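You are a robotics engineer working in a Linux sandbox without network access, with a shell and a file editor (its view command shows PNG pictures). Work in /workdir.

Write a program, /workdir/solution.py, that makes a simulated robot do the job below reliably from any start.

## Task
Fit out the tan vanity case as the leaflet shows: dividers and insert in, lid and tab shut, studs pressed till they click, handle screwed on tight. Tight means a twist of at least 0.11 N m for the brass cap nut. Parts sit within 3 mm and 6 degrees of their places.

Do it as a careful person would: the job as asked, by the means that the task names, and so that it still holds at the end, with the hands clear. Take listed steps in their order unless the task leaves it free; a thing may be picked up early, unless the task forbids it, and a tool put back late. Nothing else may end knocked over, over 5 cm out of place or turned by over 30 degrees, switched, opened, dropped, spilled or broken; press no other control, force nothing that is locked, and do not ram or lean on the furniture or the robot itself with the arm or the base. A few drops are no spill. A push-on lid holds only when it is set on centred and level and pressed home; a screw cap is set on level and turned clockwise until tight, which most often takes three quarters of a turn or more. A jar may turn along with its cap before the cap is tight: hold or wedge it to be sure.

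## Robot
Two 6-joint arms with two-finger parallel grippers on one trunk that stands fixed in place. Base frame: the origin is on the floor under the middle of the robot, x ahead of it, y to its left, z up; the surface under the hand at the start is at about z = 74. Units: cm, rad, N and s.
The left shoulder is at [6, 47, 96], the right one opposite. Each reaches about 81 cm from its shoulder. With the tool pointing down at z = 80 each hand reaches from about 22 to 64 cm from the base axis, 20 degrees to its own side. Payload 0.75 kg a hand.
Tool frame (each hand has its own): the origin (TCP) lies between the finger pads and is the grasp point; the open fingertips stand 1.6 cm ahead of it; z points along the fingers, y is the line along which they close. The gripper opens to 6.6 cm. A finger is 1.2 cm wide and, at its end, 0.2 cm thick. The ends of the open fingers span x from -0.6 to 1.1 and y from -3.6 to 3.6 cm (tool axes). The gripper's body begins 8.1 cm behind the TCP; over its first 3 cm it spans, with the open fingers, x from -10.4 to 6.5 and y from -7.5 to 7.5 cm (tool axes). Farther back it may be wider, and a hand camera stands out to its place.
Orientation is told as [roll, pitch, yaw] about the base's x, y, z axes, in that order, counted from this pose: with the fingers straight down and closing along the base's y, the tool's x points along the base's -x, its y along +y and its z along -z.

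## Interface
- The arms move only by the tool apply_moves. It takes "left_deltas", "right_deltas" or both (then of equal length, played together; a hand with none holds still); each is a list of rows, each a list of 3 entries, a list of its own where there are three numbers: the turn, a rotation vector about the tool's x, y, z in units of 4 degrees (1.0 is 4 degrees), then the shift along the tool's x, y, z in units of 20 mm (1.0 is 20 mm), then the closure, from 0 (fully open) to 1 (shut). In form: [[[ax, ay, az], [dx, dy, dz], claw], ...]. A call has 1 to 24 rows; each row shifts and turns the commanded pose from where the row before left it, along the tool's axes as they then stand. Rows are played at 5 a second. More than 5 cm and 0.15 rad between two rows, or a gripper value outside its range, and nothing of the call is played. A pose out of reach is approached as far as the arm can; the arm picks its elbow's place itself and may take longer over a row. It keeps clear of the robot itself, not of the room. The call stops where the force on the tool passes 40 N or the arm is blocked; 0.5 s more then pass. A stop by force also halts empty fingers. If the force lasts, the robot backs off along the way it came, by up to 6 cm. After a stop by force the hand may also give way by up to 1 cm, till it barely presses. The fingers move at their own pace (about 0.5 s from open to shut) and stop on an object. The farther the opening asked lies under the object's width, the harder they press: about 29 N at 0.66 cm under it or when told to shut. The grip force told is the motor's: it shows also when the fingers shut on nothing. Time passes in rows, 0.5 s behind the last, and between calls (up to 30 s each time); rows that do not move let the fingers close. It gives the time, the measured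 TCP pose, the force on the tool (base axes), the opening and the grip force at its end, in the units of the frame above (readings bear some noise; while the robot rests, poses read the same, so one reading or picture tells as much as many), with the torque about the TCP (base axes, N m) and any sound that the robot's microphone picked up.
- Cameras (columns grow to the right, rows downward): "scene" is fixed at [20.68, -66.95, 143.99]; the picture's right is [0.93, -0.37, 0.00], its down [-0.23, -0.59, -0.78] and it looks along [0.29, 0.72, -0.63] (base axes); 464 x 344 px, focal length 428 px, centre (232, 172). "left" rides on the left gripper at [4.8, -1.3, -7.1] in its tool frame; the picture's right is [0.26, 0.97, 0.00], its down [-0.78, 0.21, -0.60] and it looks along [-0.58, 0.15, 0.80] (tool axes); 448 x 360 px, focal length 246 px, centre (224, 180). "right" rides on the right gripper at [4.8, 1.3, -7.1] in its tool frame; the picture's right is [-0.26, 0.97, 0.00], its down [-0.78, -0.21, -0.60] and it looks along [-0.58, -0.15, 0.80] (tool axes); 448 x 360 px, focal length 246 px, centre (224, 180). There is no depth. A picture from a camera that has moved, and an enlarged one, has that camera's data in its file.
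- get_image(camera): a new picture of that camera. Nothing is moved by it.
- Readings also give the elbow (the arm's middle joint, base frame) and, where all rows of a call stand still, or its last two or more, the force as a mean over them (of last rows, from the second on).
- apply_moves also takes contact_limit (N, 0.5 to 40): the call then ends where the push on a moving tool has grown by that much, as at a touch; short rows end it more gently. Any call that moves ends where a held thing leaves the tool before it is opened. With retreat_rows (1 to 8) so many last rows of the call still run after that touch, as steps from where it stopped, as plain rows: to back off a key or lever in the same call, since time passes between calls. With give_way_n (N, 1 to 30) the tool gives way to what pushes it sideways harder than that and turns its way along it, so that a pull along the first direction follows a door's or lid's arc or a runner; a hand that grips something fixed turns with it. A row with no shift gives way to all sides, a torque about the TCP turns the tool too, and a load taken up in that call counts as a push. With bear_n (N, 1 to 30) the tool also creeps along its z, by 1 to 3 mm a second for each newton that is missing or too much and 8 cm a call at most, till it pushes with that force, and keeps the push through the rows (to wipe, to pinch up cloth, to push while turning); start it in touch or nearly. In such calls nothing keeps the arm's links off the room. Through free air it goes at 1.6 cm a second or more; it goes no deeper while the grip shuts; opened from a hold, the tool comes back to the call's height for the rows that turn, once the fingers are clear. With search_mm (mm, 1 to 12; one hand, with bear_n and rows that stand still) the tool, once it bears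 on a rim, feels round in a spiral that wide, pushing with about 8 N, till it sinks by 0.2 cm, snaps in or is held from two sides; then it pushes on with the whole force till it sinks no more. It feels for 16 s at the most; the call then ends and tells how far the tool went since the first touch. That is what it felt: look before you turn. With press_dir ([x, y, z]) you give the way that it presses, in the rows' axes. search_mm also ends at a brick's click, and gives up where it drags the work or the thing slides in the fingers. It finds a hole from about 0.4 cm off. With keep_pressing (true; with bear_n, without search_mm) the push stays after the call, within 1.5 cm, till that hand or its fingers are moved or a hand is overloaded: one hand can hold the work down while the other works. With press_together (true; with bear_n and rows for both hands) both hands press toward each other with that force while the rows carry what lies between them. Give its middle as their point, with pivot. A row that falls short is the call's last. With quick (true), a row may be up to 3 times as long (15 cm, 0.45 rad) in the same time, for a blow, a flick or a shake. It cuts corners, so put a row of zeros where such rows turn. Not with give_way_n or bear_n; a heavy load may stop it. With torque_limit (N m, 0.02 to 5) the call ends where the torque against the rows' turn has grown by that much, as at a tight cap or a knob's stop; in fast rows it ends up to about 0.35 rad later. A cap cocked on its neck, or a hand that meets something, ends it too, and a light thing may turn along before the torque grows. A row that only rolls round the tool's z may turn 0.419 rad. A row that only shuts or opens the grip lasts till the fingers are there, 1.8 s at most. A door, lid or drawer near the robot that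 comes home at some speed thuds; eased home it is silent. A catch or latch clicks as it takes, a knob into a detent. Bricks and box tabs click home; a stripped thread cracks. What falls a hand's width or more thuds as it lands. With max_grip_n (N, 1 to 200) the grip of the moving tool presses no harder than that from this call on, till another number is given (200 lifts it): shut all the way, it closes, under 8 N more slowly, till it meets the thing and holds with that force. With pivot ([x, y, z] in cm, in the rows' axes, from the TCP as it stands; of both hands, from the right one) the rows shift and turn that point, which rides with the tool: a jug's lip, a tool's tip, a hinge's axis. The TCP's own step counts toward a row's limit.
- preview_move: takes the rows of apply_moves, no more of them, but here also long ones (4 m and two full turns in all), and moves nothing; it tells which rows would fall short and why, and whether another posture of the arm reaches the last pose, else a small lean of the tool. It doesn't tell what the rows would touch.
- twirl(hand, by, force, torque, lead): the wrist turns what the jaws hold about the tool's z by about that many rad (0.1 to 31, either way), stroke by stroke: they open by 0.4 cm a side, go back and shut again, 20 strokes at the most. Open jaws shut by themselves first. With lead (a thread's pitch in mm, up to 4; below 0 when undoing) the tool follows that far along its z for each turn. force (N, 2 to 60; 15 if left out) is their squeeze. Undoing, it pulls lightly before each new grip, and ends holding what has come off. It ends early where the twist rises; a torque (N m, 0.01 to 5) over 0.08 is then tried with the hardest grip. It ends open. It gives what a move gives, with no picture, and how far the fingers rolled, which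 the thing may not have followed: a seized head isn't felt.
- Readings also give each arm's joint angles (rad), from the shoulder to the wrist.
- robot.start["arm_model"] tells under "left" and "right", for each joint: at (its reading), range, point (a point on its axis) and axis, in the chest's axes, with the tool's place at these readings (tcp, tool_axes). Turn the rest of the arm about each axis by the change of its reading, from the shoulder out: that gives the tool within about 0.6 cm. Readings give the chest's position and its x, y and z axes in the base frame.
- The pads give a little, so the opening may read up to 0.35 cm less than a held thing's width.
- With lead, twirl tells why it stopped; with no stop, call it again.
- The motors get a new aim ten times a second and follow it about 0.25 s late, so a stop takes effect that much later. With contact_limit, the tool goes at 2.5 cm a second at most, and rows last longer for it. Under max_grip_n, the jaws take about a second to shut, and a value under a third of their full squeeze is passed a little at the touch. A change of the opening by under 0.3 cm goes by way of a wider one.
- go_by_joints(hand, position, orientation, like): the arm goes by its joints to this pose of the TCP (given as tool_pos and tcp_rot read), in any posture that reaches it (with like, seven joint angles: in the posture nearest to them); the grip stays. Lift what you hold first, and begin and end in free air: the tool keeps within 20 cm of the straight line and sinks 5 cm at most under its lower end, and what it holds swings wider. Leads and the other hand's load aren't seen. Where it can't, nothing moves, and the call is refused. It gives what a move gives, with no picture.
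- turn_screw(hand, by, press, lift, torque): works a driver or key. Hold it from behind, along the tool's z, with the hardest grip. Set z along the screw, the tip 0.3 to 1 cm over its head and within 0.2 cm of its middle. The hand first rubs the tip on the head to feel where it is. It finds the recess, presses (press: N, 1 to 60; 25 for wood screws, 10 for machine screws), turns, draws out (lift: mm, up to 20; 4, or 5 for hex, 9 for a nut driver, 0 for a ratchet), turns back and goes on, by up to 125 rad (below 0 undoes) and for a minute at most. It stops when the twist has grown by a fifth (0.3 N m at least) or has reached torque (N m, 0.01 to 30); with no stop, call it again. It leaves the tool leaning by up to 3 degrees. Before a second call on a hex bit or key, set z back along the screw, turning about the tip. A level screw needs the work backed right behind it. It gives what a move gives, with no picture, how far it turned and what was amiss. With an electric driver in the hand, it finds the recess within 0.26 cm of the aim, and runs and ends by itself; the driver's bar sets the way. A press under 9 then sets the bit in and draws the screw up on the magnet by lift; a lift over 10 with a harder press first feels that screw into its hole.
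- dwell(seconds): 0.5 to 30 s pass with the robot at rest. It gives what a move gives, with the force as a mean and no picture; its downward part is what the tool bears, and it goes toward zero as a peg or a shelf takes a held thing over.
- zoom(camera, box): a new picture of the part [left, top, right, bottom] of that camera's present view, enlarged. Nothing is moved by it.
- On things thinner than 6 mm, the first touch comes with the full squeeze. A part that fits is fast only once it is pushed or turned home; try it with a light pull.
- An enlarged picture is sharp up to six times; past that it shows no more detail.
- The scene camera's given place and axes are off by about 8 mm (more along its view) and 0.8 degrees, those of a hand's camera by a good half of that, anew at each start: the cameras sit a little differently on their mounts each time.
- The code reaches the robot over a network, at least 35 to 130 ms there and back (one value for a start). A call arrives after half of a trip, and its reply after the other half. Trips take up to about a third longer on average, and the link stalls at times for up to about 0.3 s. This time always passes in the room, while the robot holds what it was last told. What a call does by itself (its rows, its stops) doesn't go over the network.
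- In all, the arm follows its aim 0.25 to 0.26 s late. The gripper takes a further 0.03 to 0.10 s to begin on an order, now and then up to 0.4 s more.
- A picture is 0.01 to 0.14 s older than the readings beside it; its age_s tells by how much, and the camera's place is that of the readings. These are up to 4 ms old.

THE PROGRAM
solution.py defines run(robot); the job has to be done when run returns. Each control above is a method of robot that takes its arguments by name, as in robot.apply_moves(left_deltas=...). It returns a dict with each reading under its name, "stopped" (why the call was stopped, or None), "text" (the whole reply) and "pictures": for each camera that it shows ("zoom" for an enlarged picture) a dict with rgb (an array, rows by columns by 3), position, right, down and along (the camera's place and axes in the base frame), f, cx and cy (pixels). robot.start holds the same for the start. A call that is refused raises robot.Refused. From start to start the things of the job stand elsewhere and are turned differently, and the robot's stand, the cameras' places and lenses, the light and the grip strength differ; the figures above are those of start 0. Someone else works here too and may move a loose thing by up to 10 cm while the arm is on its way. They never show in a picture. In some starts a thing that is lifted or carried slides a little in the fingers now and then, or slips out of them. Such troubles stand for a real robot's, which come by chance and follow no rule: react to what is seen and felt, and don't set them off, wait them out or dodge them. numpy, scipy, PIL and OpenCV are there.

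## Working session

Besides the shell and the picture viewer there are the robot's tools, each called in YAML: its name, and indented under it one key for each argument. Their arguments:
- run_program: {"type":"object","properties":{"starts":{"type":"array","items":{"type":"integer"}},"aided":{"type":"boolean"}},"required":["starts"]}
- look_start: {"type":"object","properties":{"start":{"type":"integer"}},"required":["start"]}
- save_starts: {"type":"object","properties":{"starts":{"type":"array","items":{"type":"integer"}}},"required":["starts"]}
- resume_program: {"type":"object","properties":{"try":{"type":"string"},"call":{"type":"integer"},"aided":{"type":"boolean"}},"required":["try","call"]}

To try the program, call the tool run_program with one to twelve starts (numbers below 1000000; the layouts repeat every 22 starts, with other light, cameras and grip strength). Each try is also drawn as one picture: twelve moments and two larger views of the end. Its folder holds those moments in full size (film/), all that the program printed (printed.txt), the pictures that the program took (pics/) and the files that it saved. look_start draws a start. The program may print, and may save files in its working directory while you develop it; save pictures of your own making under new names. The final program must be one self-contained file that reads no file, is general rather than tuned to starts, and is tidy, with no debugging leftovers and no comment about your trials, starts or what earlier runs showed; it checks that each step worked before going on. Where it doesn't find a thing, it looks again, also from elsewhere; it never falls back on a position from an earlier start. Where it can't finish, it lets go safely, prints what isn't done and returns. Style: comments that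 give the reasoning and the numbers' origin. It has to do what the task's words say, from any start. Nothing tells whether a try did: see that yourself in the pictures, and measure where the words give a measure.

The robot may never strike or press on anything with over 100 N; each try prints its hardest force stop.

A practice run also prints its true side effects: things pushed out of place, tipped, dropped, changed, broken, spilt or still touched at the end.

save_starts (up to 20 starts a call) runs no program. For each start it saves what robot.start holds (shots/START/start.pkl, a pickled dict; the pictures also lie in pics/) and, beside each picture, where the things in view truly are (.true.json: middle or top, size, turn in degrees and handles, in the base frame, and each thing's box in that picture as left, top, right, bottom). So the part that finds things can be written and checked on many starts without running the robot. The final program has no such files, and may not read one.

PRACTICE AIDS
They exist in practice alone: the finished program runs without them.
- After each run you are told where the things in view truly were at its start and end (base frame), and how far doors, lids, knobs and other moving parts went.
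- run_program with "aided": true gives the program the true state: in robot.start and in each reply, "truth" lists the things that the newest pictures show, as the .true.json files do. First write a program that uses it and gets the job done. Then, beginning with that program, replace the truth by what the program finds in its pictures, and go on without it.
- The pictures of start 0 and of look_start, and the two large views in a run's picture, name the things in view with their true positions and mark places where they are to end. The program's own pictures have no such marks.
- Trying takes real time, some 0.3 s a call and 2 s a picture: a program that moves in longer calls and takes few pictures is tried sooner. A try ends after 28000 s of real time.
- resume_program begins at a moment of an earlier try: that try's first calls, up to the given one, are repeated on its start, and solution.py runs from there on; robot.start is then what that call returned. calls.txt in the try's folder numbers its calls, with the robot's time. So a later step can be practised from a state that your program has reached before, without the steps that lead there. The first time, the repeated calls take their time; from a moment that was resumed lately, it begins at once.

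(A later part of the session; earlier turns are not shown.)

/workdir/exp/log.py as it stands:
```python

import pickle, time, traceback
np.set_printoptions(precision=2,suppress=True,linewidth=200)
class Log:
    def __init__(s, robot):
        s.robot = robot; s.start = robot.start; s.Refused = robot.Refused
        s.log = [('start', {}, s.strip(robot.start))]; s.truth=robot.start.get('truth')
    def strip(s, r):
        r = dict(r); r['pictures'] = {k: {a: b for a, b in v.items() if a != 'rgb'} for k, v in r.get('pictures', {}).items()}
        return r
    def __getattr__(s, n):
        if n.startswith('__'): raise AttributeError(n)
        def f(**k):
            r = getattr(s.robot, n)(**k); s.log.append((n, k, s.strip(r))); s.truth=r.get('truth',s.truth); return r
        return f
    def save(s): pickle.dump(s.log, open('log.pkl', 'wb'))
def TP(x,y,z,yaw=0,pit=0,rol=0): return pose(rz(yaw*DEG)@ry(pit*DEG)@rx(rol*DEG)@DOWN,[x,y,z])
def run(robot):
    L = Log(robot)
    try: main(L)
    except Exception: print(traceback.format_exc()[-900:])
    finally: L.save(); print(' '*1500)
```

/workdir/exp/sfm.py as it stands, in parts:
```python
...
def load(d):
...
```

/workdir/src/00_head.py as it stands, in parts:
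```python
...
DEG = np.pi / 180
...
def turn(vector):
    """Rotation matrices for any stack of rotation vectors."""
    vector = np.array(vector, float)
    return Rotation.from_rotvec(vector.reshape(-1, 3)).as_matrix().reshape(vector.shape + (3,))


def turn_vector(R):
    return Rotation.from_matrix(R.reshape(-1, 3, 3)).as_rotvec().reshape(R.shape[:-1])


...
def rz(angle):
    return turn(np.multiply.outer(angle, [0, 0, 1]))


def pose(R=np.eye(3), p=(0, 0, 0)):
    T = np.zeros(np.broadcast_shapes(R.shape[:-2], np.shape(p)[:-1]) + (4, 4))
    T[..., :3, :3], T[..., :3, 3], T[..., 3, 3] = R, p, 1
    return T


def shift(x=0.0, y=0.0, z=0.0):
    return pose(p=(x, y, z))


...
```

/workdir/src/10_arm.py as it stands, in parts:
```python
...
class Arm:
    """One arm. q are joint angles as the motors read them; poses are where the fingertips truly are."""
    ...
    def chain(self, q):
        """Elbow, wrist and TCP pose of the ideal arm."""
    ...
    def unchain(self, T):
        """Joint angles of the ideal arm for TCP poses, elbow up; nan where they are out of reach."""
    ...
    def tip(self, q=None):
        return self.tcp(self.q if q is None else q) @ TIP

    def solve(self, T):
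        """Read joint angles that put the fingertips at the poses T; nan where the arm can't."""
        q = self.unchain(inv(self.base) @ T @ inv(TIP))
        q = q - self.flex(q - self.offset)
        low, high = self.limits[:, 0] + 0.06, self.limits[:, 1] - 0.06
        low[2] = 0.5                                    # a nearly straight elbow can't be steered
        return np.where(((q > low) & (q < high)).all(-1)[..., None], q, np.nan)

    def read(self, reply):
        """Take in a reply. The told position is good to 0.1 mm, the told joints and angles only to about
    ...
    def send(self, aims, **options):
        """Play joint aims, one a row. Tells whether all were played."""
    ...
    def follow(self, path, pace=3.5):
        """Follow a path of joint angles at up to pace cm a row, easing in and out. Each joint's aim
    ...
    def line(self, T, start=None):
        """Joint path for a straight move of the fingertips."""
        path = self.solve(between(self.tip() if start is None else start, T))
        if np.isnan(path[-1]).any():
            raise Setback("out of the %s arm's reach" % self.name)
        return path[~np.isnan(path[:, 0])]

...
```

run_program:
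  starts: [5,9]
  aided: true

```text
start 5: the program ran to its end; ended at 174 s after 125 calls; force stops 0; side effects: none; picture: runs/012_start5/film.png
truly, at the start (base frame, cm): tan vanity case middle [44.9, 18.1, 77.9], turned 84.0 degrees; long divider middle [47.1, 39.4, 76.8], turned 2.0 degrees; short divider middle [47.3, 35.0, 76.8], turned 2.0 degrees; cream jewellery insert middle [30.6, 9.2, 75.3], turned -100.0 degrees; leather handle middle [30.7, 29.3, 75.5], turned -60.0 degrees; brass handle collar middle [58.9, 6.9, 74.3], turned -120.0 degrees; brass handle collar middle [36.9, -14.5, 75.3], turned -136.0 degrees; brass cap nut middle [45.6, -12.4, 76.0], turned -23.0 degrees; brass cap nut middle [59.3, -21.5, 75.0], turned -102.0 degrees; brass corner stud middle [63.3, -13.0, 74.8], turned 66.0 degrees; brass corner stud middle [39.9, -0.3, 74.8], turned 6.0 degrees; brass corner stud middle [26.4, -3.8, 74.8], turned -98.0 degrees; brass corner stud middle [42.5, 5.5, 74.8], turned 170.0 degrees; closing tab middle [35.7, 19.1, 94.7], turned to 85.0 degrees (shut 0.0, open 100.0); vanity case lid middle [37.4, 19.0, 87.1], turned to 102.0 degrees (shut 0.0, open 102.0); divider stand middle [47.2, 37.2, 75.0], turned -88.0 degrees
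truly, at the end (base frame, cm): tan vanity case middle [44.9, 18.1, 77.9], turned 84.0 degrees; long divider middle [47.1, 39.4, 76.8], turned 2.0 degrees; short divider middle [47.3, 35.0, 76.8], turned 2.0 degrees; cream jewellery insert middle [30.6, 9.2, 75.3], turned -100.0 degrees; leather handle middle [30.7, 29.3, 75.5], turned -60.0 degrees; brass handle collar middle [58.9, 6.9, 74.3], turned -120.0 degrees; brass handle collar middle [36.9, -14.5, 75.3], turned -136.0 degrees; brass cap nut middle [45.6, -12.4, 76.0], turned -23.0 degrees; brass cap nut middle [59.3, -21.5, 75.0], turned -102.0 degrees; brass corner stud middle [63.3, -13.0, 74.8], turned 66.0 degrees; brass corner stud middle [39.9, -0.3, 74.8], turned 6.0 degrees; brass corner stud middle [26.4, -3.8, 74.8], turned -98.0 degrees; brass corner stud middle [42.5, 5.5, 74.8], turned 170.0 degrees; closing tab middle [35.7, 19.1, 94.7], turned to 85.0 degrees (shut 0.0, open 100.0); vanity case lid middle [37.4, 19.0, 87.1], turned to 102.0 degrees (shut 0.0, open 102.0); roller cheek middle [43.5, -28.5, 76.3], turned -90.0 degrees
truly, parts that move: closing tab turns from 0 (shut) to 100 (open) degrees: 85 at the start, 85 to 85 on the way, 85 at the end; vanity case lid turns from 0 (shut) to 102 (open) degrees: 102 at the start, 102 to 102 on the way, 102 at the end
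.   -0.04] step [-0.15 -0.01 -0.48] up [-0.03  0.1   0.02] [29. -1.  7.]
r 43 open [0.15 0.24 0.34] lag [ -6. -10.   3.] n 1 [ 0.   -0.01  0.07] step [-0.09  0.   -0.46] up [-0.09  0.07 -0.07] [21.  9. -5.]
r 53 open [0.13 0.1  0.24] lag [ -3. -15.   7.] n 3 [-0.02  0.02  0.09] step [-0.15 -0.   -0.59] up [ 0.02  0.07 -0.17] [34. -0.  2.]
r 44 open [0.04 0.05 0.23] lag [-6. -6.  3.] n 5 [-0.05 -0.   -0.02] step [-0.17  0.01 -0.49] up [-0.05  0.16 -0.08] [24.  7. -2.]
r 36 open [0.15 0.14 0.33] lag [ -5. -10.   5.] n 4 [ 0.03  0.03 -0.02] step [-0.12  0.   -0.45] up [-0.07  0.09 -0.07] [17.  9. -6.]
r 43 open [0.08 0.07 0.29] lag [-8. -5. -0.] n 2 [ 0.02 -0.04  0.03] step [-0.12  0.01 -0.37] up [-0.06  0.1  -0.14] [25.  6. -2.]
r 46 open [0.11 0.05 0.21] lag [-4. -9.  3.] n 6 [-0.   -0.01  0.01] step [ 0.01  0.01 -0.26] up [-0.1   0.09 -0.13] [22. 12. -7.]
r 45 open [0.08 0.06 0.27] lag [-9. -3. -3.] n 3 [-0.02 -0.03 -0.09] step [-0.13 -0.01 -0.58] up [-0.15  0.07 -0.1 ] [23. 10. -2.]

start 9: the program ran to its end; ended at 240 s after 187 calls; force stops 0; side effects: none; picture: runs/012_start9/film.png
truly, at the start (base frame, cm): tan vanity case middle [51.2, 23.0, 77.9], turned 13.0 degrees; long divider middle [50.3, 48.4, 76.8], turned -17.0 degrees; short divider middle [49.1, 44.2, 76.8], turned -17.0 degrees; cream jewellery insert middle [32.1, 20.1, 75.3], turned -87.0 degrees; leather handle middle [43.9, 36.6, 75.5], turned -165.0 degrees; brass handle collar middle [29.0, -4.2, 74.3], turned 164.0 degrees; brass handle collar middle [68.1, 16.0, 74.3], turned 144.0 degrees; brass cap nut middle [30.9, 5.1, 75.0], turned -108.0 degrees; brass cap nut middle [59.7, -2.6, 75.0], turned -148.0 degrees; brass corner stud middle [33.1, -14.6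, 74.8], turned -102.0 degrees; brass corner stud middle [40.3, 12.3, 74.8], turned 49.0 degrees; closing tab middle [49.1, 32.0, 94.7], turned to 85.0 degrees (shut 0.0, open 100.0); vanity case lid middle [49.5, 30.3, 87.1], turned to 102.0 degrees (shut 0.0, open 102.0); fittings board middle [45.5, 0.5, 74.5], turned -90.0 degrees; roller cheek middle [48.5, -18.5, 76.3], turned -90.0 degrees; white paint trough middle [33.7, -24.5, 75.5], turned -90.0 degrees
truly, at the end (base frame, cm): tan vanity case middle [51.2, 23.0, 77.9], turned 13.0 degrees; long divider middle [50.3, 48.4, 76.8], turned -17.0 degrees; short divider middle [49.1, 44.2, 76.8], turned -17.0 degrees; cream jewellery insert middle [32.1, 20.1, 75.3], turned -87.0 degrees; leather handle middle [43.9, 36.6, 75.5], turned -165.0 degrees; brass handle collar middle [29.0, -4.2, 74.3], turned 164.0 degrees; brass handle collar middle [68.1, 16.0, 74.3], turned 144.0 degrees; brass cap nut middle [30.9, 5.1, 75.0], turned -108.0 degrees; brass cap nut middle [59.7, -2.6, 75.0], turned -148.0 degrees; brass corner stud middle [33.1, -14.6, 74.8], turned -102.0 degrees; brass corner stud middle [52.1, 13.1, 74.8], turned 104.0 degrees; brass corner stud middle [40.3, 12.3, 74.8], turned 49.0 degrees; roller cheek middle [48.5, -25.5, 76.3], turned -90.0 degrees; roller cheek middle [48.5, -18.5, 76.3], turned -90.0 degrees; white paint trough middle [33.7, -24.5, 75.5], turned -90.0 degrees; brass bearing middle [57.5, -25.5, 74.8], turned -90.0 degrees
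truly, parts that move: closing tab turns from 0 (shut) to 100 (open) degrees: 85 at the start, 85 to 85 on the way, 85 at the end; vanity case lid turns from 0 (shut) to 102 (open) degrees: 102 at the start, 102 to 102 on the way, 102 at the end
0.78] up [-0.09 -0.   -0.01] [20. 14. -8.]
r 43 open [-0.09  0.01  0.34] lag [-14.   3.  -3.] n 5 [-0.03 -0.02 -0.01] step [-0.23 -0.04 -0.96] up [-0.06  0.07 -0.02] [ 16.  15. -12.]
r 53 open [-0.02 -0.04  0.35] lag [-11.  -3.   2.] n 10 [-0.11  0.09 -0.15] step [-0.11  0.06 -0.44] up [-0.05  0.02  0.14] [24.  8. -1.]
r 44 open [-0.05 -0.07  0.23] lag [-12.   4.  -7.] n 10 [0.02 0.14 0.1 ] step [-0.08 -0.03 -0.54] up [-0.11 -0.02  0.02] [ 16.  16. -11.]
r 36 open [0.13 0.03 0.35] lag [-12.  -0.  -8.] n 10 [-0.17  0.02 -0.19] step [-0.12 -0.03 -0.51] up [-0.07  0.05 -0.19] [ 14.  18. -19.]
r 43 open [0.04 0.03 0.36] lag [-9. -6.  4.] n 6 [-0.02  0.02 -0.03] step [-0.1  -0.01 -0.59] up [ 0.08  0.06 -0.15] [ 21.  12. -16.]
r 46 open [ 0.13 -0.08  0.38] lag [-10.  -5.  -2.] n 1 [-0.02  0.03  0.07] step [-0.18  0.04 -0.53] up [-0.12  0.12  0.24] [14. 12. -5.]
r 45 open [0.12 0.16 0.34] lag [-10.  -3.  -4.] n 9 [ 0.02  0.03 -0.06] step [-0.22 -0.02 -1.04] up [0.03 0.11 0.07] [22.  5. -4.]
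```

```bash
cd /workdir && cat runs/012_start*/printed.txt | sed 's/  */ /g'
```

```text
r 43 open [0.08 0.02 0.42] lag [-9. -8. 5.] n 10 [-0.04 0.02 0.02] step [-0.1 0.03 -0.46] up [-0.13 0.06 0.07] [21. 4. 5.]
r 35 open [0.07 0.16 0.38] lag [-10. -5. 1.] n 3 [-0.02 -0.03 -0.02] step [-0.05 0.01 -0.33] up [-0.13 0.07 0.02] [15. 8. -1.]
r 39 open [0.09 0.07 0.43] lag [-10. -6. 2.] n 1 [ 0.01 0.04 -0.06] step [-0.14 0. -0.42] up [-0.14 0.11 -0.02] [18. 10. -2.]
r 50 open [0.15 0.09 0.3 ] lag [ -5. -12. 4.] n 1 [-0.02 -0.04 -0.05] step [-0.16 0.02 -0.38] up [-0.05 0.07 -0.06] [29. 2. 4.]
r 44 open [0.06 0.09 0.32] lag [-9. -4. -1.] n 1 [-0.03 -0.03 0.02] step [-0.18 0.02 -0.63] up [-0.02 0.09 0.02] [23. 4. 0.]
r 49 open [0.05 0.09 0.27] lag [-6. -8. 4.] n 5 [0. 0.04 0.05] step [-0.21 -0.01 -0.54] up [-0.04 0.13 -0.08] [28. 4. 0.]
r 39 open [0.1 0.16 0.37] lag [-10. -4. -2.] n 7 [-0.04 -0.02 -0.01] step [-0.12 0.01 -0.5 ] up [-0.09 0.09 -0.04] [19. 8. -3.]
r 39 open [0.14 0.06 0.37] lag [-7. -8. 3.] n 10 [-0.09 -0.04 -0.11] step [ 0.07 0. -0.23] up [-0.17 0.17 -0. ] [15. 13. -5.]
r 35 open [0.15 0.12 0.42] lag [ -7. -10. 6.] n 1 [ 0.03 -0.03 -0. ] step [-0.14 0.08 -0.37] up [-0.07 0.05 -0.07] [16. 11. -8.]
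r 36 open [0.12 0.1 0.41] lag [-11. -4. -2.] n 3 [-0.03 -0.03 -0.01] step [-0.1 0.01 -0.41] up [-0.07 0.13 0.02] [18. 6. 0.]
r 49 open [0.15 0.14 0.29] lag [ -4. -12. 5.] n 3 [-0.05 0. -0.04] step [-0.15 -0.01 -0.48] up [-0.03 0.1 0.02] [29. -1. 7.]
r 43 open [0.15 0.24 0.34] lag [ -6. -10. 3.] n 1 [ 0. -0.01 0.07] step [-0.09 0. -0.46] up [-0.09 0.07 -0.07] [21. 9. -5.]
r 53 open [0.13 0.1 0.24] lag [ -3. -15. 7.] n 3 [-0.02 0.02 0.09] step [-0.15 -0. -0.59] up [ 0.02 0.07 -0.17] [34. -0. 2.]
r 44 open [0.04 0.05 0.23] lag [-6. -6. 3.] n 5 [-0.05 -0. -0.02] step [-0.17 0.01 -0.49] up [-0.05 0.16 -0.08] [24. 7. -2.]
r 36 open [0.15 0.14 0.33] lag [ -5. -10. 5.] n 4 [ 0.03 0.03 -0.02] step [-0.12 0. -0.45] up [-0.07 0.09 -0.07] [17. 9. -6.]
r 43 open [0.08 0.07 0.29] lag [-8. -5. -0.] n 2 [ 0.02 -0.04 0.03] step [-0.12 0.01 -0.37] up [-0.06 0.1 -0.14] [25. 6. -2.]
r 46 open [0.11 0.05 0.21] lag [-4. -9. 3.] n 6 [-0. -0.01 0.01] step [ 0.01 0.01 -0.26] up [-0.1 0.09 -0.13] [22. 12. -7.]
r 45 open [0.08 0.06 0.27] lag [-9. -3. -3.] n 3 [-0.02 -0.03 -0.09] step [-0.13 -0.01 -0.58] up [-0.15 0.07 -0.1 ] [23. 10. -2.]
 
r 43 open [ 0.02 -0.06 0.23] lag [-10. 1. -7.] n 10 [-0.09 0.1 -0.03] step [-0.05 0.01 -0.26] up [-0.04 0.26 0.02] [22. 5. -1.]
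r 35 open [0.19 0.04 0.3 ] lag [-6. -8. -0.] n 10 [0.03 0.09 0.02] step [-0.07 0. -0.34] up [-0.13 0.01 -0.09] [ 12. 17. -14.]
r 39 open [-0.02 0.06 0.37] lag [-13. 1. -3.] n 6 [-0.04 0.01 -0.1 ] step [-0.22 0.1 -0.69] up [-0.27 0.11 0.01] [12. 17. -7.]
r 50 open [0.04 0.22 0.19] lag [-6. -6. 1.] n 10 [ 0.06 -0.01 -0.2 ] step [-0.11 -0.02 -0.37] up [-0.12 0.13 0.17] [22. 6. 4.]
r 44 open [ 0.04 -0.07 0.42] lag [-10. -5. 3.] n 10 [0.03 0.03 0.2 ] step [-0.27 -0.03 -0.74] up [-0.21 0.2 -0. ] [ 13. 21. -14.]
r 49 open [-0.06 0.05 0.31] lag [-13. 2. -2.] n 10 [-0.06 -0.02 0.14] step [-0.2 0.02 -0.62] up [-0.24 0.13 0.04] [ 14. 23. -13.]
r 39 open [-0.02 0.11 0.33] lag [-14. 4. -8.] n 3 [-0.03 0.02 0.03] step [-0.07 -0.01 -0.43] up [-0.2 0.13 -0. ] [ 9. 21. -15.]
r 39 open [0.01 0.15 0.19] lag [-8. -1. -4.] n 1 [0.03 0.03 0.05] step [-0.11 -0.02 -0.39] up [-0.24 0.12 -0.01] [ 7. 24. -18.]
r 35 open [-0.14 0.16 0.32] lag [-16. 7. -7.] n 2 [ 0.02 -0.04 0.02] step [-0.23 0.12 -0.69] up [-0.14 0.22 -0.01] [12. 14. -8.]
r 36 open [0.17 0.06 0.28] lag [-7. -6. -3.] n 8 [0.02 0.02 0.03] step [-0.14 -0.03 -0.5 ] up [-0.13 0.04 -0.18] [ 12. 21. -21.]
r 49 open [ 0.06 -0. 0.15] lag [-9. 1. -9.] n 10 [0.04 0.15 0.2 ] step [-0.22 -0.02 -0.78] up [-0.09 -0. -0.01] [20. 14. -8.]
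r 43 open [-0.09 0.01 0.34] lag [-14. 3. -3.] n 5 [-0.03 -0.02 -0.01] step [-0.23 -0.04 -0.96] up [-0.06 0.07 -0.02] [ 16. 15. -12.]
r 53 open [-0.02 -0.04 0.35] lag [-11. -3. 2.] n 10 [-0.11 0.09 -0.15] step [-0.11 0.06 -0.44] up [-0.05 0.02 0.14] [24. 8. -1.]
r 44 open [-0.05 -0.07 0.23] lag [-12. 4. -7.] n 10 [0.02 0.14 0.1 ] step [-0.08 -0.03 -0.54] up [-0.11 -0.02 0.02] [ 16. 16. -11.]
r 36 open [0.13 0.03 0.35] lag [-12. -0. -8.] n 10 [-0.17 0.02 -0.19] step [-0.12 -0.03 -0.51] up [-0.07 0.05 -0.19] [ 14. 18. -19.]
r 43 open [0.04 0.03 0.36] lag [-9. -6. 4.] n 6 [-0.02 0.02 -0.03] step [-0.1 -0.01 -0.59] up [ 0.08 0.06 -0.15] [ 21. 12. -16.]
r 46 open [ 0.13 -0.08 0.38] lag [-10. -5. -2.] n 1 [-0.02 0.03 0.07] step [-0.18 0.04 -0.53] up [-0.12 0.12 0.24] [14. 12. -5.]
r 45 open [0.12 0.16 0.34] lag [-10. -3. -4.] n 9 [ 0.02 0.03 -0.06] step [-0.22 -0.02 -1.04] up [0.03 0.11 0.07] [22. 5. -4.]
 
```

```bash
cd /workdir && cat > tools/ser.py <<'E'
import sys,pickle; sys.path.insert(0,'/workdir')
exec(open('/workdir/src/00_head.py').read()+open('/workdir/src/10_arm.py').read())
np.set_printoptions(precision=1,suppress=True,linewidth=200,floatmode='fixed')
def series(d,h):
    log=pickle.load(open(d+'/log.pkl','rb'))
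    class R: start=log[0][2]
    A=Arm(R,h); cmd=A.chain(A.q)[2]; out=[]
    for i,(n,k,r) in enumerate(log):
        if n=='apply_moves' and h+'_deltas' in k:
            for a,t,c in k[h+'_deltas']: cmd=cmd@pose(turn(np.array(a)*4*DEG),np.array(t)*2)
            A.read(r)
            if r['stopped']: cmd=A.chain(A.q)[2]
            out.append((i,len(k[h+'_deltas']),A.unchain(cmd),A.q.copy(),r))
    return A,out
def plot(curves,f,H=150,W=1500):
    ims=[]
    for cs in curves:
        im=np.full((H,W,3),255,np.uint8); lo=min(c.min() for c in cs); hi=max(c.max() for c in cs)
        for y in np.arange(np.ceil(lo/5)*5,hi,5): yy=int((hi-y)/(hi-lo)*(H-6)+3); cv2.line(im,(0,yy),(W,yy),(225,225,225) if y else (120,120,120))
        for c,col in zip(cs,[(255,0,0),(0,0,255),(0,160,0)]):
            P=np.c_[np.linspace(3,W-3,len(c)),(hi-c)/(hi-lo)*(H-6)+3].astype(np.int32); cv2.polylines(im,[P],False,col)
            for p in P: cv2.circle(im,tuple(p),1,col,-1)
        im[-1]=0; ims.append(im)
    cv2.imwrite(f,np.vstack(ims))
if __name__=='__main__':
    A,o=series(sys.argv[1],sys.argv[2]); a,b=int(sys.argv[3]),int(sys.argv[4])
    for p,x in zip(o,o[1:]):
        if a<=x[0]<b:
            B=rz(A.sense*x[3][0])
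            if x[1]>4: print(x[0],'long'); continue
            print(x[0],'daim',(x[2]-p[2])*1e3,'dq',(x[3]-p[3])*1e3,'daim mm',(A.tip(x[2])-A.tip(p[2]))[:3,3]@B*10,'d mm',(A.tip(x[3])-A.tip(p[3]))[:3,3]@B*10)
E
python tools/ser.py runs/012_start9 right 3 29 | sed 's/  */ /g'; python tools/ser.py runs/012_start9 right 50 63 | sed 's/  */ /g'
```

```text
3 long
4 daim [ 6.3 4.1 -9.6 -5.0 4.5 5.4] dq [ 3.0 5.7 -2.1 0.3 7.2 -0.4] daim mm [2.1 1.8 0.8] d mm [-1.4 1.4 -1.9]
5 daim [-0.5 -1.6 1.3 -2.3 -3.0 3.1] dq [ 0.9 0.6 -0.1 -7.4 -3.3 5.9] daim mm [ 0.4 -0.7 0.4] d mm [ 0.7 -1.0 -0.2]
6 daim [ 0.1 -1.3 0.7 0.7 -1.5 -0.2] dq [ 2.3 -0.1 -0.1 -1.5 -5.0 3.4] daim mm [0.2 0.2 0.4] d mm [1.1 0.7 0.1]
7 daim [ 0.9 -1.2 0.4 -3.1 1.7 -2.0] dq [-0.4 0.1 0.1 1.8 2.7 -9.1] daim mm [-0.3 -0.2 0.4] d mm [-0.6 0.2 -0.1]
8 daim [ 0.3 -1.0 0.3 -1.9 -0.0 2.9] dq [ 0.3 0.2 -1.4 -2.1 0.5 -0.1] daim mm [ 0.0 -0.2 0.4] d mm [ 0.4 -0.2 0.3]
9 daim [ 0.3 -0.9 -0.5 -1.3 2.3 3.0] dq [ 0.1 0.0 -3.6 -1.2 4.4 9.5] daim mm [-0.2 -0.1 0.5] d mm [ 0.3 -0.2 0.9]
10 daim [ 0.2 -0.2 2.2 -0.7 -1.7 -2.2] dq [ 0.9 0.0 -0.4 -7.5 -1.1 -2.1] daim mm [-0.4 -0.0 -0.5] d mm [ 0.4 -1.0 0.1]
11 daim [ 0.5 -0.2 2.2 2.3 -1.1 -1.1] dq [ 0.5 -0.0 0.0 6.0 -2.0 -0.7] daim mm [-0.5 0.7 -0.5] d mm [ 0.4 1.4 -0.0]
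12 daim [ 0.5 -0.2 2.2 -1.7 0.1 -0.7] dq [ 0.4 -0.1 3.7 -0.3 0.6 -1.1] daim mm [-0.8 -0.1 -0.5] d mm [-1.4 0.1 -0.9]
13 daim [-2.3 -0.7 -1.3 3.3 0.2 -0.1] dq [ 0.1 -0.1 3.1 1.2 -0.6 1.1] daim mm [ 0.5 -0.4 0.6] d mm [-1.0 0.3 -0.8]
14 daim [ 0.0 18.9 0.0 -0.0 -0.0 0.0] dq [ 0.1 6.4 -0.5 0.4 -0.1 -0.0] daim mm [-2.1 -0.0 -8.2] d mm [-0.5 0.1 -2.6]
15 daim [ -6.3 -98.7 -59.7 11.4 108.9 -8.1] dq [ 0.7 -64.0 -56.7 6.1 113.4 -2.8] daim mm [ 5.8 -0.6 59.0] d mm [ 1.1 1.5 43.1]
16 long
17 daim [ 6.5 3.4 4.5 -7.9 -3.4 7.2] dq [ 3.1 0.9 12.9 -8.3 -11.8 12.0] daim mm [-1.4 0.9 -2.2] d mm [-2.6 -0.3 -3.4]
18 daim [-0.6 -1.5 -5.7 -0.0 6.9 -1.7] dq [ 6.8 -0.4 1.6 -0.3 2.0 -1.2] daim mm [ 0.9 -0.2 1.9] d mm [-1.0 2.3 -0.2]
19 daim [-4.3 -1.3 -6.4 -2.1 5.6 -0.8] dq [-0.6 -0.1 -1.4 -2.0 12.2 3.1] daim mm [ 1.5 -1.9 2.0] d mm [-2.1 -0.6 0.4]
20 daim [-3.8 -1.2 -5.4 -0.0 -3.5 -3.2] dq [ -7.5 0.6 -3.4 2.2 -1.8 -10.4] daim mm [ 3.0 -1.3 1.7] d mm [ 1.7 -2.3 0.6]
21 daim [-0.7 -1.0 -2.8 3.8 -2.5 4.6] dq [-0.7 0.2 -7.4 1.1 -2.4 1.5] daim mm [1.7 0.4 1.0] d mm [ 3.4 -0.0 1.7]
22 daim [ 2.6 7.1 6.5 -4.1 -2.0 3.4] dq [ 0.2 1.7 -0.3 -0.8 -1.8 6.9] daim mm [-2.9 0.2 -4.1] d mm [ 0.3 -0.1 -0.5]
23 daim [ 2.3 1.4 3.0 -1.8 -0.7 -1.7] dq [ 0.5 -0.1 0.5 -1.8 -2.8 -2.9] daim mm [-1.1 0.5 -1.2] d mm [ 0.4 -0.1 -0.1]
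24 daim [ 1.9 1.5 2.5 -0.5 2.2 0.4] dq [-0.1 2.0 0.6 -0.1 2.6 -0.0] daim mm [-1.6 0.6 -1.1] d mm [-1.0 -0.1 -0.9]
25 daim [ 2.0 -1.4 -1.9 -0.4 4.4 0.4] dq [ 6.1 0.7 0.4 -5.5 5.9 2.9] daim mm [-0.0 0.6 1.0] d mm [-1.5 1.2 -0.3]
26 daim [-2.5 -1.2 -0.9 3.7 -2.1 -1.7] dq [ 0.6 0.2 -0.0 2.1 -4.0 1.9] daim mm [ 0.9 -0.2 0.6] d mm [ 0.8 0.6 -0.1]
27 daim [ 0.0 15.5 0.0 0.0 0.0 0.0] dq [-0.8 9.2 0.6 1.8 -2.7 -2.8] daim mm [-1.8 0.0 -5.4] d mm [-0.7 0.0 -3.4]
28 daim [ -3.4 -113.4 -56.2 9.4 120.9 -9.9] dq [ -6.6 -89.3 -42.4 8.0 116.8 -14.1] daim mm [ 5.3 0.4 54.4] d mm [-0.9 -0.9 42.2]
50 daim [ 0.2 -89.7 -69.4 6.2 109.7 -2.5] dq [ 1.0 -57.6 -63.4 5.1 117.1 0.2] daim mm [ 5.1 1.3 65.3] d mm [-0.7 1.6 47.4]
51 long
52 daim [ 6.2 5.5 2.4 -3.8 -5.4 2.3] dq [ 5.8 5.4 8.6 0.6 -14.2 2.1] daim mm [-0.4 2.0 -3.1] d mm [-0.6 2.7 -4.7]
53 daim [ 0.7 -1.9 -6.4 -7.8 5.9 0.7] dq [ 1.2 3.1 0.7 -7.7 3.8 1.8] daim mm [ 1.3 -1.2 2.5] d mm [-1.4 -1.0 -1.6]
54 daim [ -2.4 -21.5 -4.6 3.2 2.3 -0.6] dq [ 0.3 -12.0 -0.3 1.9 -0.3 -1.9] daim mm [ 3.4 -0.4 10.7] d mm [1.5 0.5 5.4]
55 daim [-2.6 20.4 -4.3 0.1 2.6 0.8] dq [-0.6 2.5 -0.0 -0.1 0.1 4.1] daim mm [-1.2 -1.2 -7.9] d mm [-0.3 -0.3 -1.1]
56 daim [-2.2 6.2 -4.3 0.2 2.5 -2.3] dq [-3.1 10.6 -5.1 0.5 5.0 -2.3] daim mm [ 0.3 -1.0 -1.6] d mm [-0.4 -1.3 -3.3]
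57 daim [ 0.5 -22.9 1.6 0.0 -2.5 -0.6] dq [-3.5 -8.9 -0.3 2.7 -0.1 -7.0] daim mm [2.4 0.2 9.8] d mm [ 1.1 -1.1 4.0]
58 daim [ 2.7 20.6 0.8 -2.2 -1.7 4.6] dq [ 0.3 13.7 0.4 -0.8 -1.7 0.1] daim mm [-2.1 0.8 -9.4] d mm [-1.3 -0.0 -6.1]
59 daim [ 2.5 -20.4 0.6 -1.6 -0.9 4.6] dq [ 1.3 -10.8 0.3 -1.8 -5.2 12.2] daim mm [2.2 0.8 8.9] d mm [2.2 0.3 4.7]
60 daim [-0.9 20.8 0.5 4.8 2.7 -4.6] dq [ 3.5 12.1 -0.3 1.6 3.8 -5.3] daim mm [-3.0 0.5 -9.4] d mm [-2.1 1.8 -5.3]
61 daim [ 0.9 -20.6 0.1 -5.6 0.3 -0.7] dq [ -0.4 -12.9 -0.5 -2.6 1.9 -0.2] daim mm [ 2.1 -0.7 9.1] d mm [ 1.2 -0.7 5.8]
62 daim [ 0.0 29.2 0.0 0.0 -0.0 0.0] dq [ 0.4 17.3 -1.1 -2.5 5.4 2.3] daim mm [ -3.2 -0.0 -13.0] d mm [-2.7 -0.3 -7.4]
```

```bash
cd /workdir && python - <<'E'
s=open('exp/log.py').read()
s=s.replace("""    L = Log(robot)
    try: main(L)
    except Exception: print(traceback.format_exc()[-900:])
    finally: L.save(); print(' '*1500)""","""    import sys
    L = Log(robot); out=sys.stdout; sys.stdout=open('out.txt','w',buffering=1)
    try: main(L)
    except Exception: print(traceback.format_exc()[-1500:])
    finally: L.save(); sys.stdout=out""")
open('exp/log.py','w').write(s)
E
cat > exp/e9.py <<'E'
def main(robot):
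    rng=np.random.default_rng(1)
    A=Arm(robot,'right'); A.gain=0.8
    A.follow(A.line(shift(z=4)@A.tip())); A.follow(A.line(TP(36,-24,104,40)))
    r=46; T=TP(6+r*.87,-47+r*.5,85,60); A.follow(A.line(T))
    ex=np.array([.012,0,0,.015,0,.02])
    def vert(T,hs,e): return np.array([A.solve(shift(z=h)@T)+k*ex for h,k in zip(hs,e)])
    pats={'fast':lambda T:vert(T,[2.6,1.7,.8,0],[1,0,0,0]),
          'slow':lambda T:vert(T,[2.6,2.6,2,1.5,1,.5,0],[1,1,.5,0,0,0,0]),
          'slownoex':lambda T:vert(T,[2.6,2.6,2,1.5,1,.5,0],[0]*7),
          'slowexend':lambda T:vert(T,[2.6,2.6,2,1.5,1,.5,0],[1.3,1.3,1,.75,.5,.25,0]),
          'j2':lambda T:A.solve(T)+np.outer([1,1,.75,.5,.25,0],[0,-.055,0,0,0,0])+np.outer([1,1,.5,0,0,0],[.012,0,-.02,.015,.015,.02]),
          'dither':lambda T:A.solve(T)+np.outer([1,1,.87,.75,.62,.5,.33,.16,0],[0,-.055,0,0,0,0])+np.outer([1,-1,.8,-.7,.6,-.5,.35,-.2,0],[.008,0,-.012,.01,.01,.01])}
    for k,f in pats.items():
        E=[];Q=[]
        for i in range(12):
            G=shift(*rng.normal(0,.1,3))@T; A.send(f(G)); E.append((A.tip()-G)[:3,3]@rz(.52)*10); Q.append((A.q-A.aim)*1e3)
        print(k,np.mean(E,0),'sd',np.std(E[1:],0),'q',np.mean(Q,0).round(),np.std(Q[1:],0).round(1))
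    for k in('slow',):
        E=[];Q=[]
        for i in range(10):
            A.send(pats[k](T)); E.append((A.tip()-T)[:3,3]@rz(.52)*10); Q.append((A.q-A.aim)*1e3)
        print('fixed',k,np.mean(E,0),'sd',np.std(E[1:],0),'q',np.mean(Q,0).round(),np.std(Q[1:],0).round(1))
E
cat src/00_head.py src/10_arm.py exp/log.py exp/e9.py > solution.py
```

```text
(no output)
```

run_program:
  starts: [9]
  aided: true

```text
start 9: the program ran to its end; ended at 168 s after 85 calls; force stops 0; side effects: none; picture: runs/013_start9/film.png
truly, at the start (base frame, cm): tan vanity case middle [51.2, 23.0, 77.9], turned 13.0 degrees; long divider middle [50.3, 48.4, 76.8], turned -17.0 degrees; short divider middle [49.1, 44.2, 76.8], turned -17.0 degrees; cream jewellery insert middle [32.1, 20.1, 75.3], turned -87.0 degrees; leather handle middle [43.9, 36.6, 75.5], turned -165.0 degrees; brass handle collar middle [29.0, -4.2, 74.3], turned 164.0 degrees; brass handle collar middle [68.1, 16.0, 74.3], turned 144.0 degrees; brass cap nut middle [30.9, 5.1, 75.0], turned -108.0 degrees; brass cap nut middle [59.7, -2.6, 75.0], turned -148.0 degrees; brass corner stud middle [33.1, -14.6, 74.8], turned -102.0 degrees; brass corner stud middle [40.3, 12.3, 74.8], turned 49.0 degrees; closing tab middle [49.1, 32.0, 94.7], turned to 85.0 degrees (shut 0.0, open 100.0); vanity case lid middle [49.5, 30.3, 87.1], turned to 102.0 degrees (shut 0.0, open 102.0); fittings board middle [45.5, 0.5, 74.5], turned -90.0 degrees; roller cheek middle [48.5, -18.5, 76.3], turned -90.0 degrees; white paint trough middle [33.7, -24.5, 75.5], turned -90.0 degrees
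truly, at the end (base frame, cm): tan vanity case middle [51.2, 23.0, 77.9], turned 13.0 degrees; long divider middle [50.3, 48.4, 76.8], turned -17.0 degrees; short divider middle [49.1, 44.2, 76.8], turned -17.0 degrees; cream jewellery insert middle [32.1, 20.1, 75.3], turned -87.0 degrees; leather handle middle [43.9, 36.6, 75.5], turned -165.0 degrees; brass handle collar middle [29.0, -4.2, 74.3], turned 164.0 degrees; brass handle collar middle [68.1, 16.0, 74.3], turned 144.0 degrees; brass cap nut middle [30.9, 5.1, 75.0], turned -108.0 degrees; brass cap nut middle [59.7, -2.6, 75.0], turned -148.0 degrees; brass corner stud middle [33.1, -14.6, 74.8], turned -102.0 degrees; brass corner stud middle [52.1, 13.1, 74.8], turned 104.0 degrees; brass corner stud middle [40.3, 12.3, 74.8], turned 49.0 degrees; roller cheek middle [48.5, -25.5, 76.3], turned -90.0 degrees; roller cheek middle [48.5, -18.5, 76.3], turned -90.0 degrees; brass bearing middle [57.5, -25.5, 74.8], turned -90.0 degrees; white paint trough middle [33.7, -24.5, 75.5], turned -90.0 degrees
truly, parts that move: closing tab turns from 0 (shut) to 100 (open) degrees: 85 at the start, 85 to 85 on the way, 85 at the end; vanity case lid turns from 0 (shut) to 102 (open) degrees: 102 at the start, 102 to 102 on the way, 102 at the end
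```

```bash
cd /workdir && cat $(ls -d runs/* | tail -1)/out.txt | sed 's/  */ /g'
```

```text
fast [1.81 2.89 5.7 ] sd [0.85 0.87 0.63] q [ 2. -10. -5. 11. 4. -0.] [2. 3.5 4.7 1.2 3. 2.6]
slow [2.2 2.34 4.62] sd [0.39 0.52 0.71] q [-1. -8. -4. 13. -0. -3.] [1.3 2.2 3.2 2.5 3.4 2.2]
slownoex [2.4 0.52 4.36] sd [0.38 0.6 0.65] q [-4. -6. -6. 12. 2. -4.] [1.3 2. 1.9 0.1 1.5 1.2]
slowexend [3.22 3.94 4.34] sd [0.93 0.5 0.6 ] q [ 3. -3. -12. 12. 5. 0.] [1. 3.8 4.8 1.2 3.6 3.1]
j2 [2.24 3.61 2.14] sd [0.43 0.56 0.82] q [ 4. -3. -3. 9. -5. 1.] [1.3 2.9 3.4 1.2 3. 1.9]
dither [1.1 2.89 0.38] sd [0.84 0.79 1.25] q [ 3. -2. 3. 9. -8. -1.] [1.4 3.4 3.7 1.5 3.5 1.8]
fixed slow [2.31 4.31 1.1 ] sd [0.59 0.5 0.54] q [ 4. -1. -3. 14. -5. 1.] [1.9 1.6 2.6 2.4 3.2 1.9]
```

```bash
cd /workdir && sed -n 5,6p runs/013_start9/calls.txt | cut -c1-500; python - <<'E'
exec(open('tools/ser.py').read().split("if __name__")[0])
cur=[[] for _ in range(6)]
for d in('runs/013_start9','runs/012_start9'):
    A,o=series(d,'right')
    for x in o:
        a,b=A.chain(x[3])[2],A.chain(x[2])[2]; B=rz(x[3][0])
        e=np.r_[(a-b)[:3,3]@B*50,turn_vector(a[:3,:3]@b[:3,:3].T)@B*1e3]
        for j in range(6): cur[j].append(e[j])
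plot([[np.array(c)] for c in cur],'tmp/m.png',H=130,W=1600)
E
```

```text
5 8.9 s apply_moves
6 10.4 s apply_moves
```

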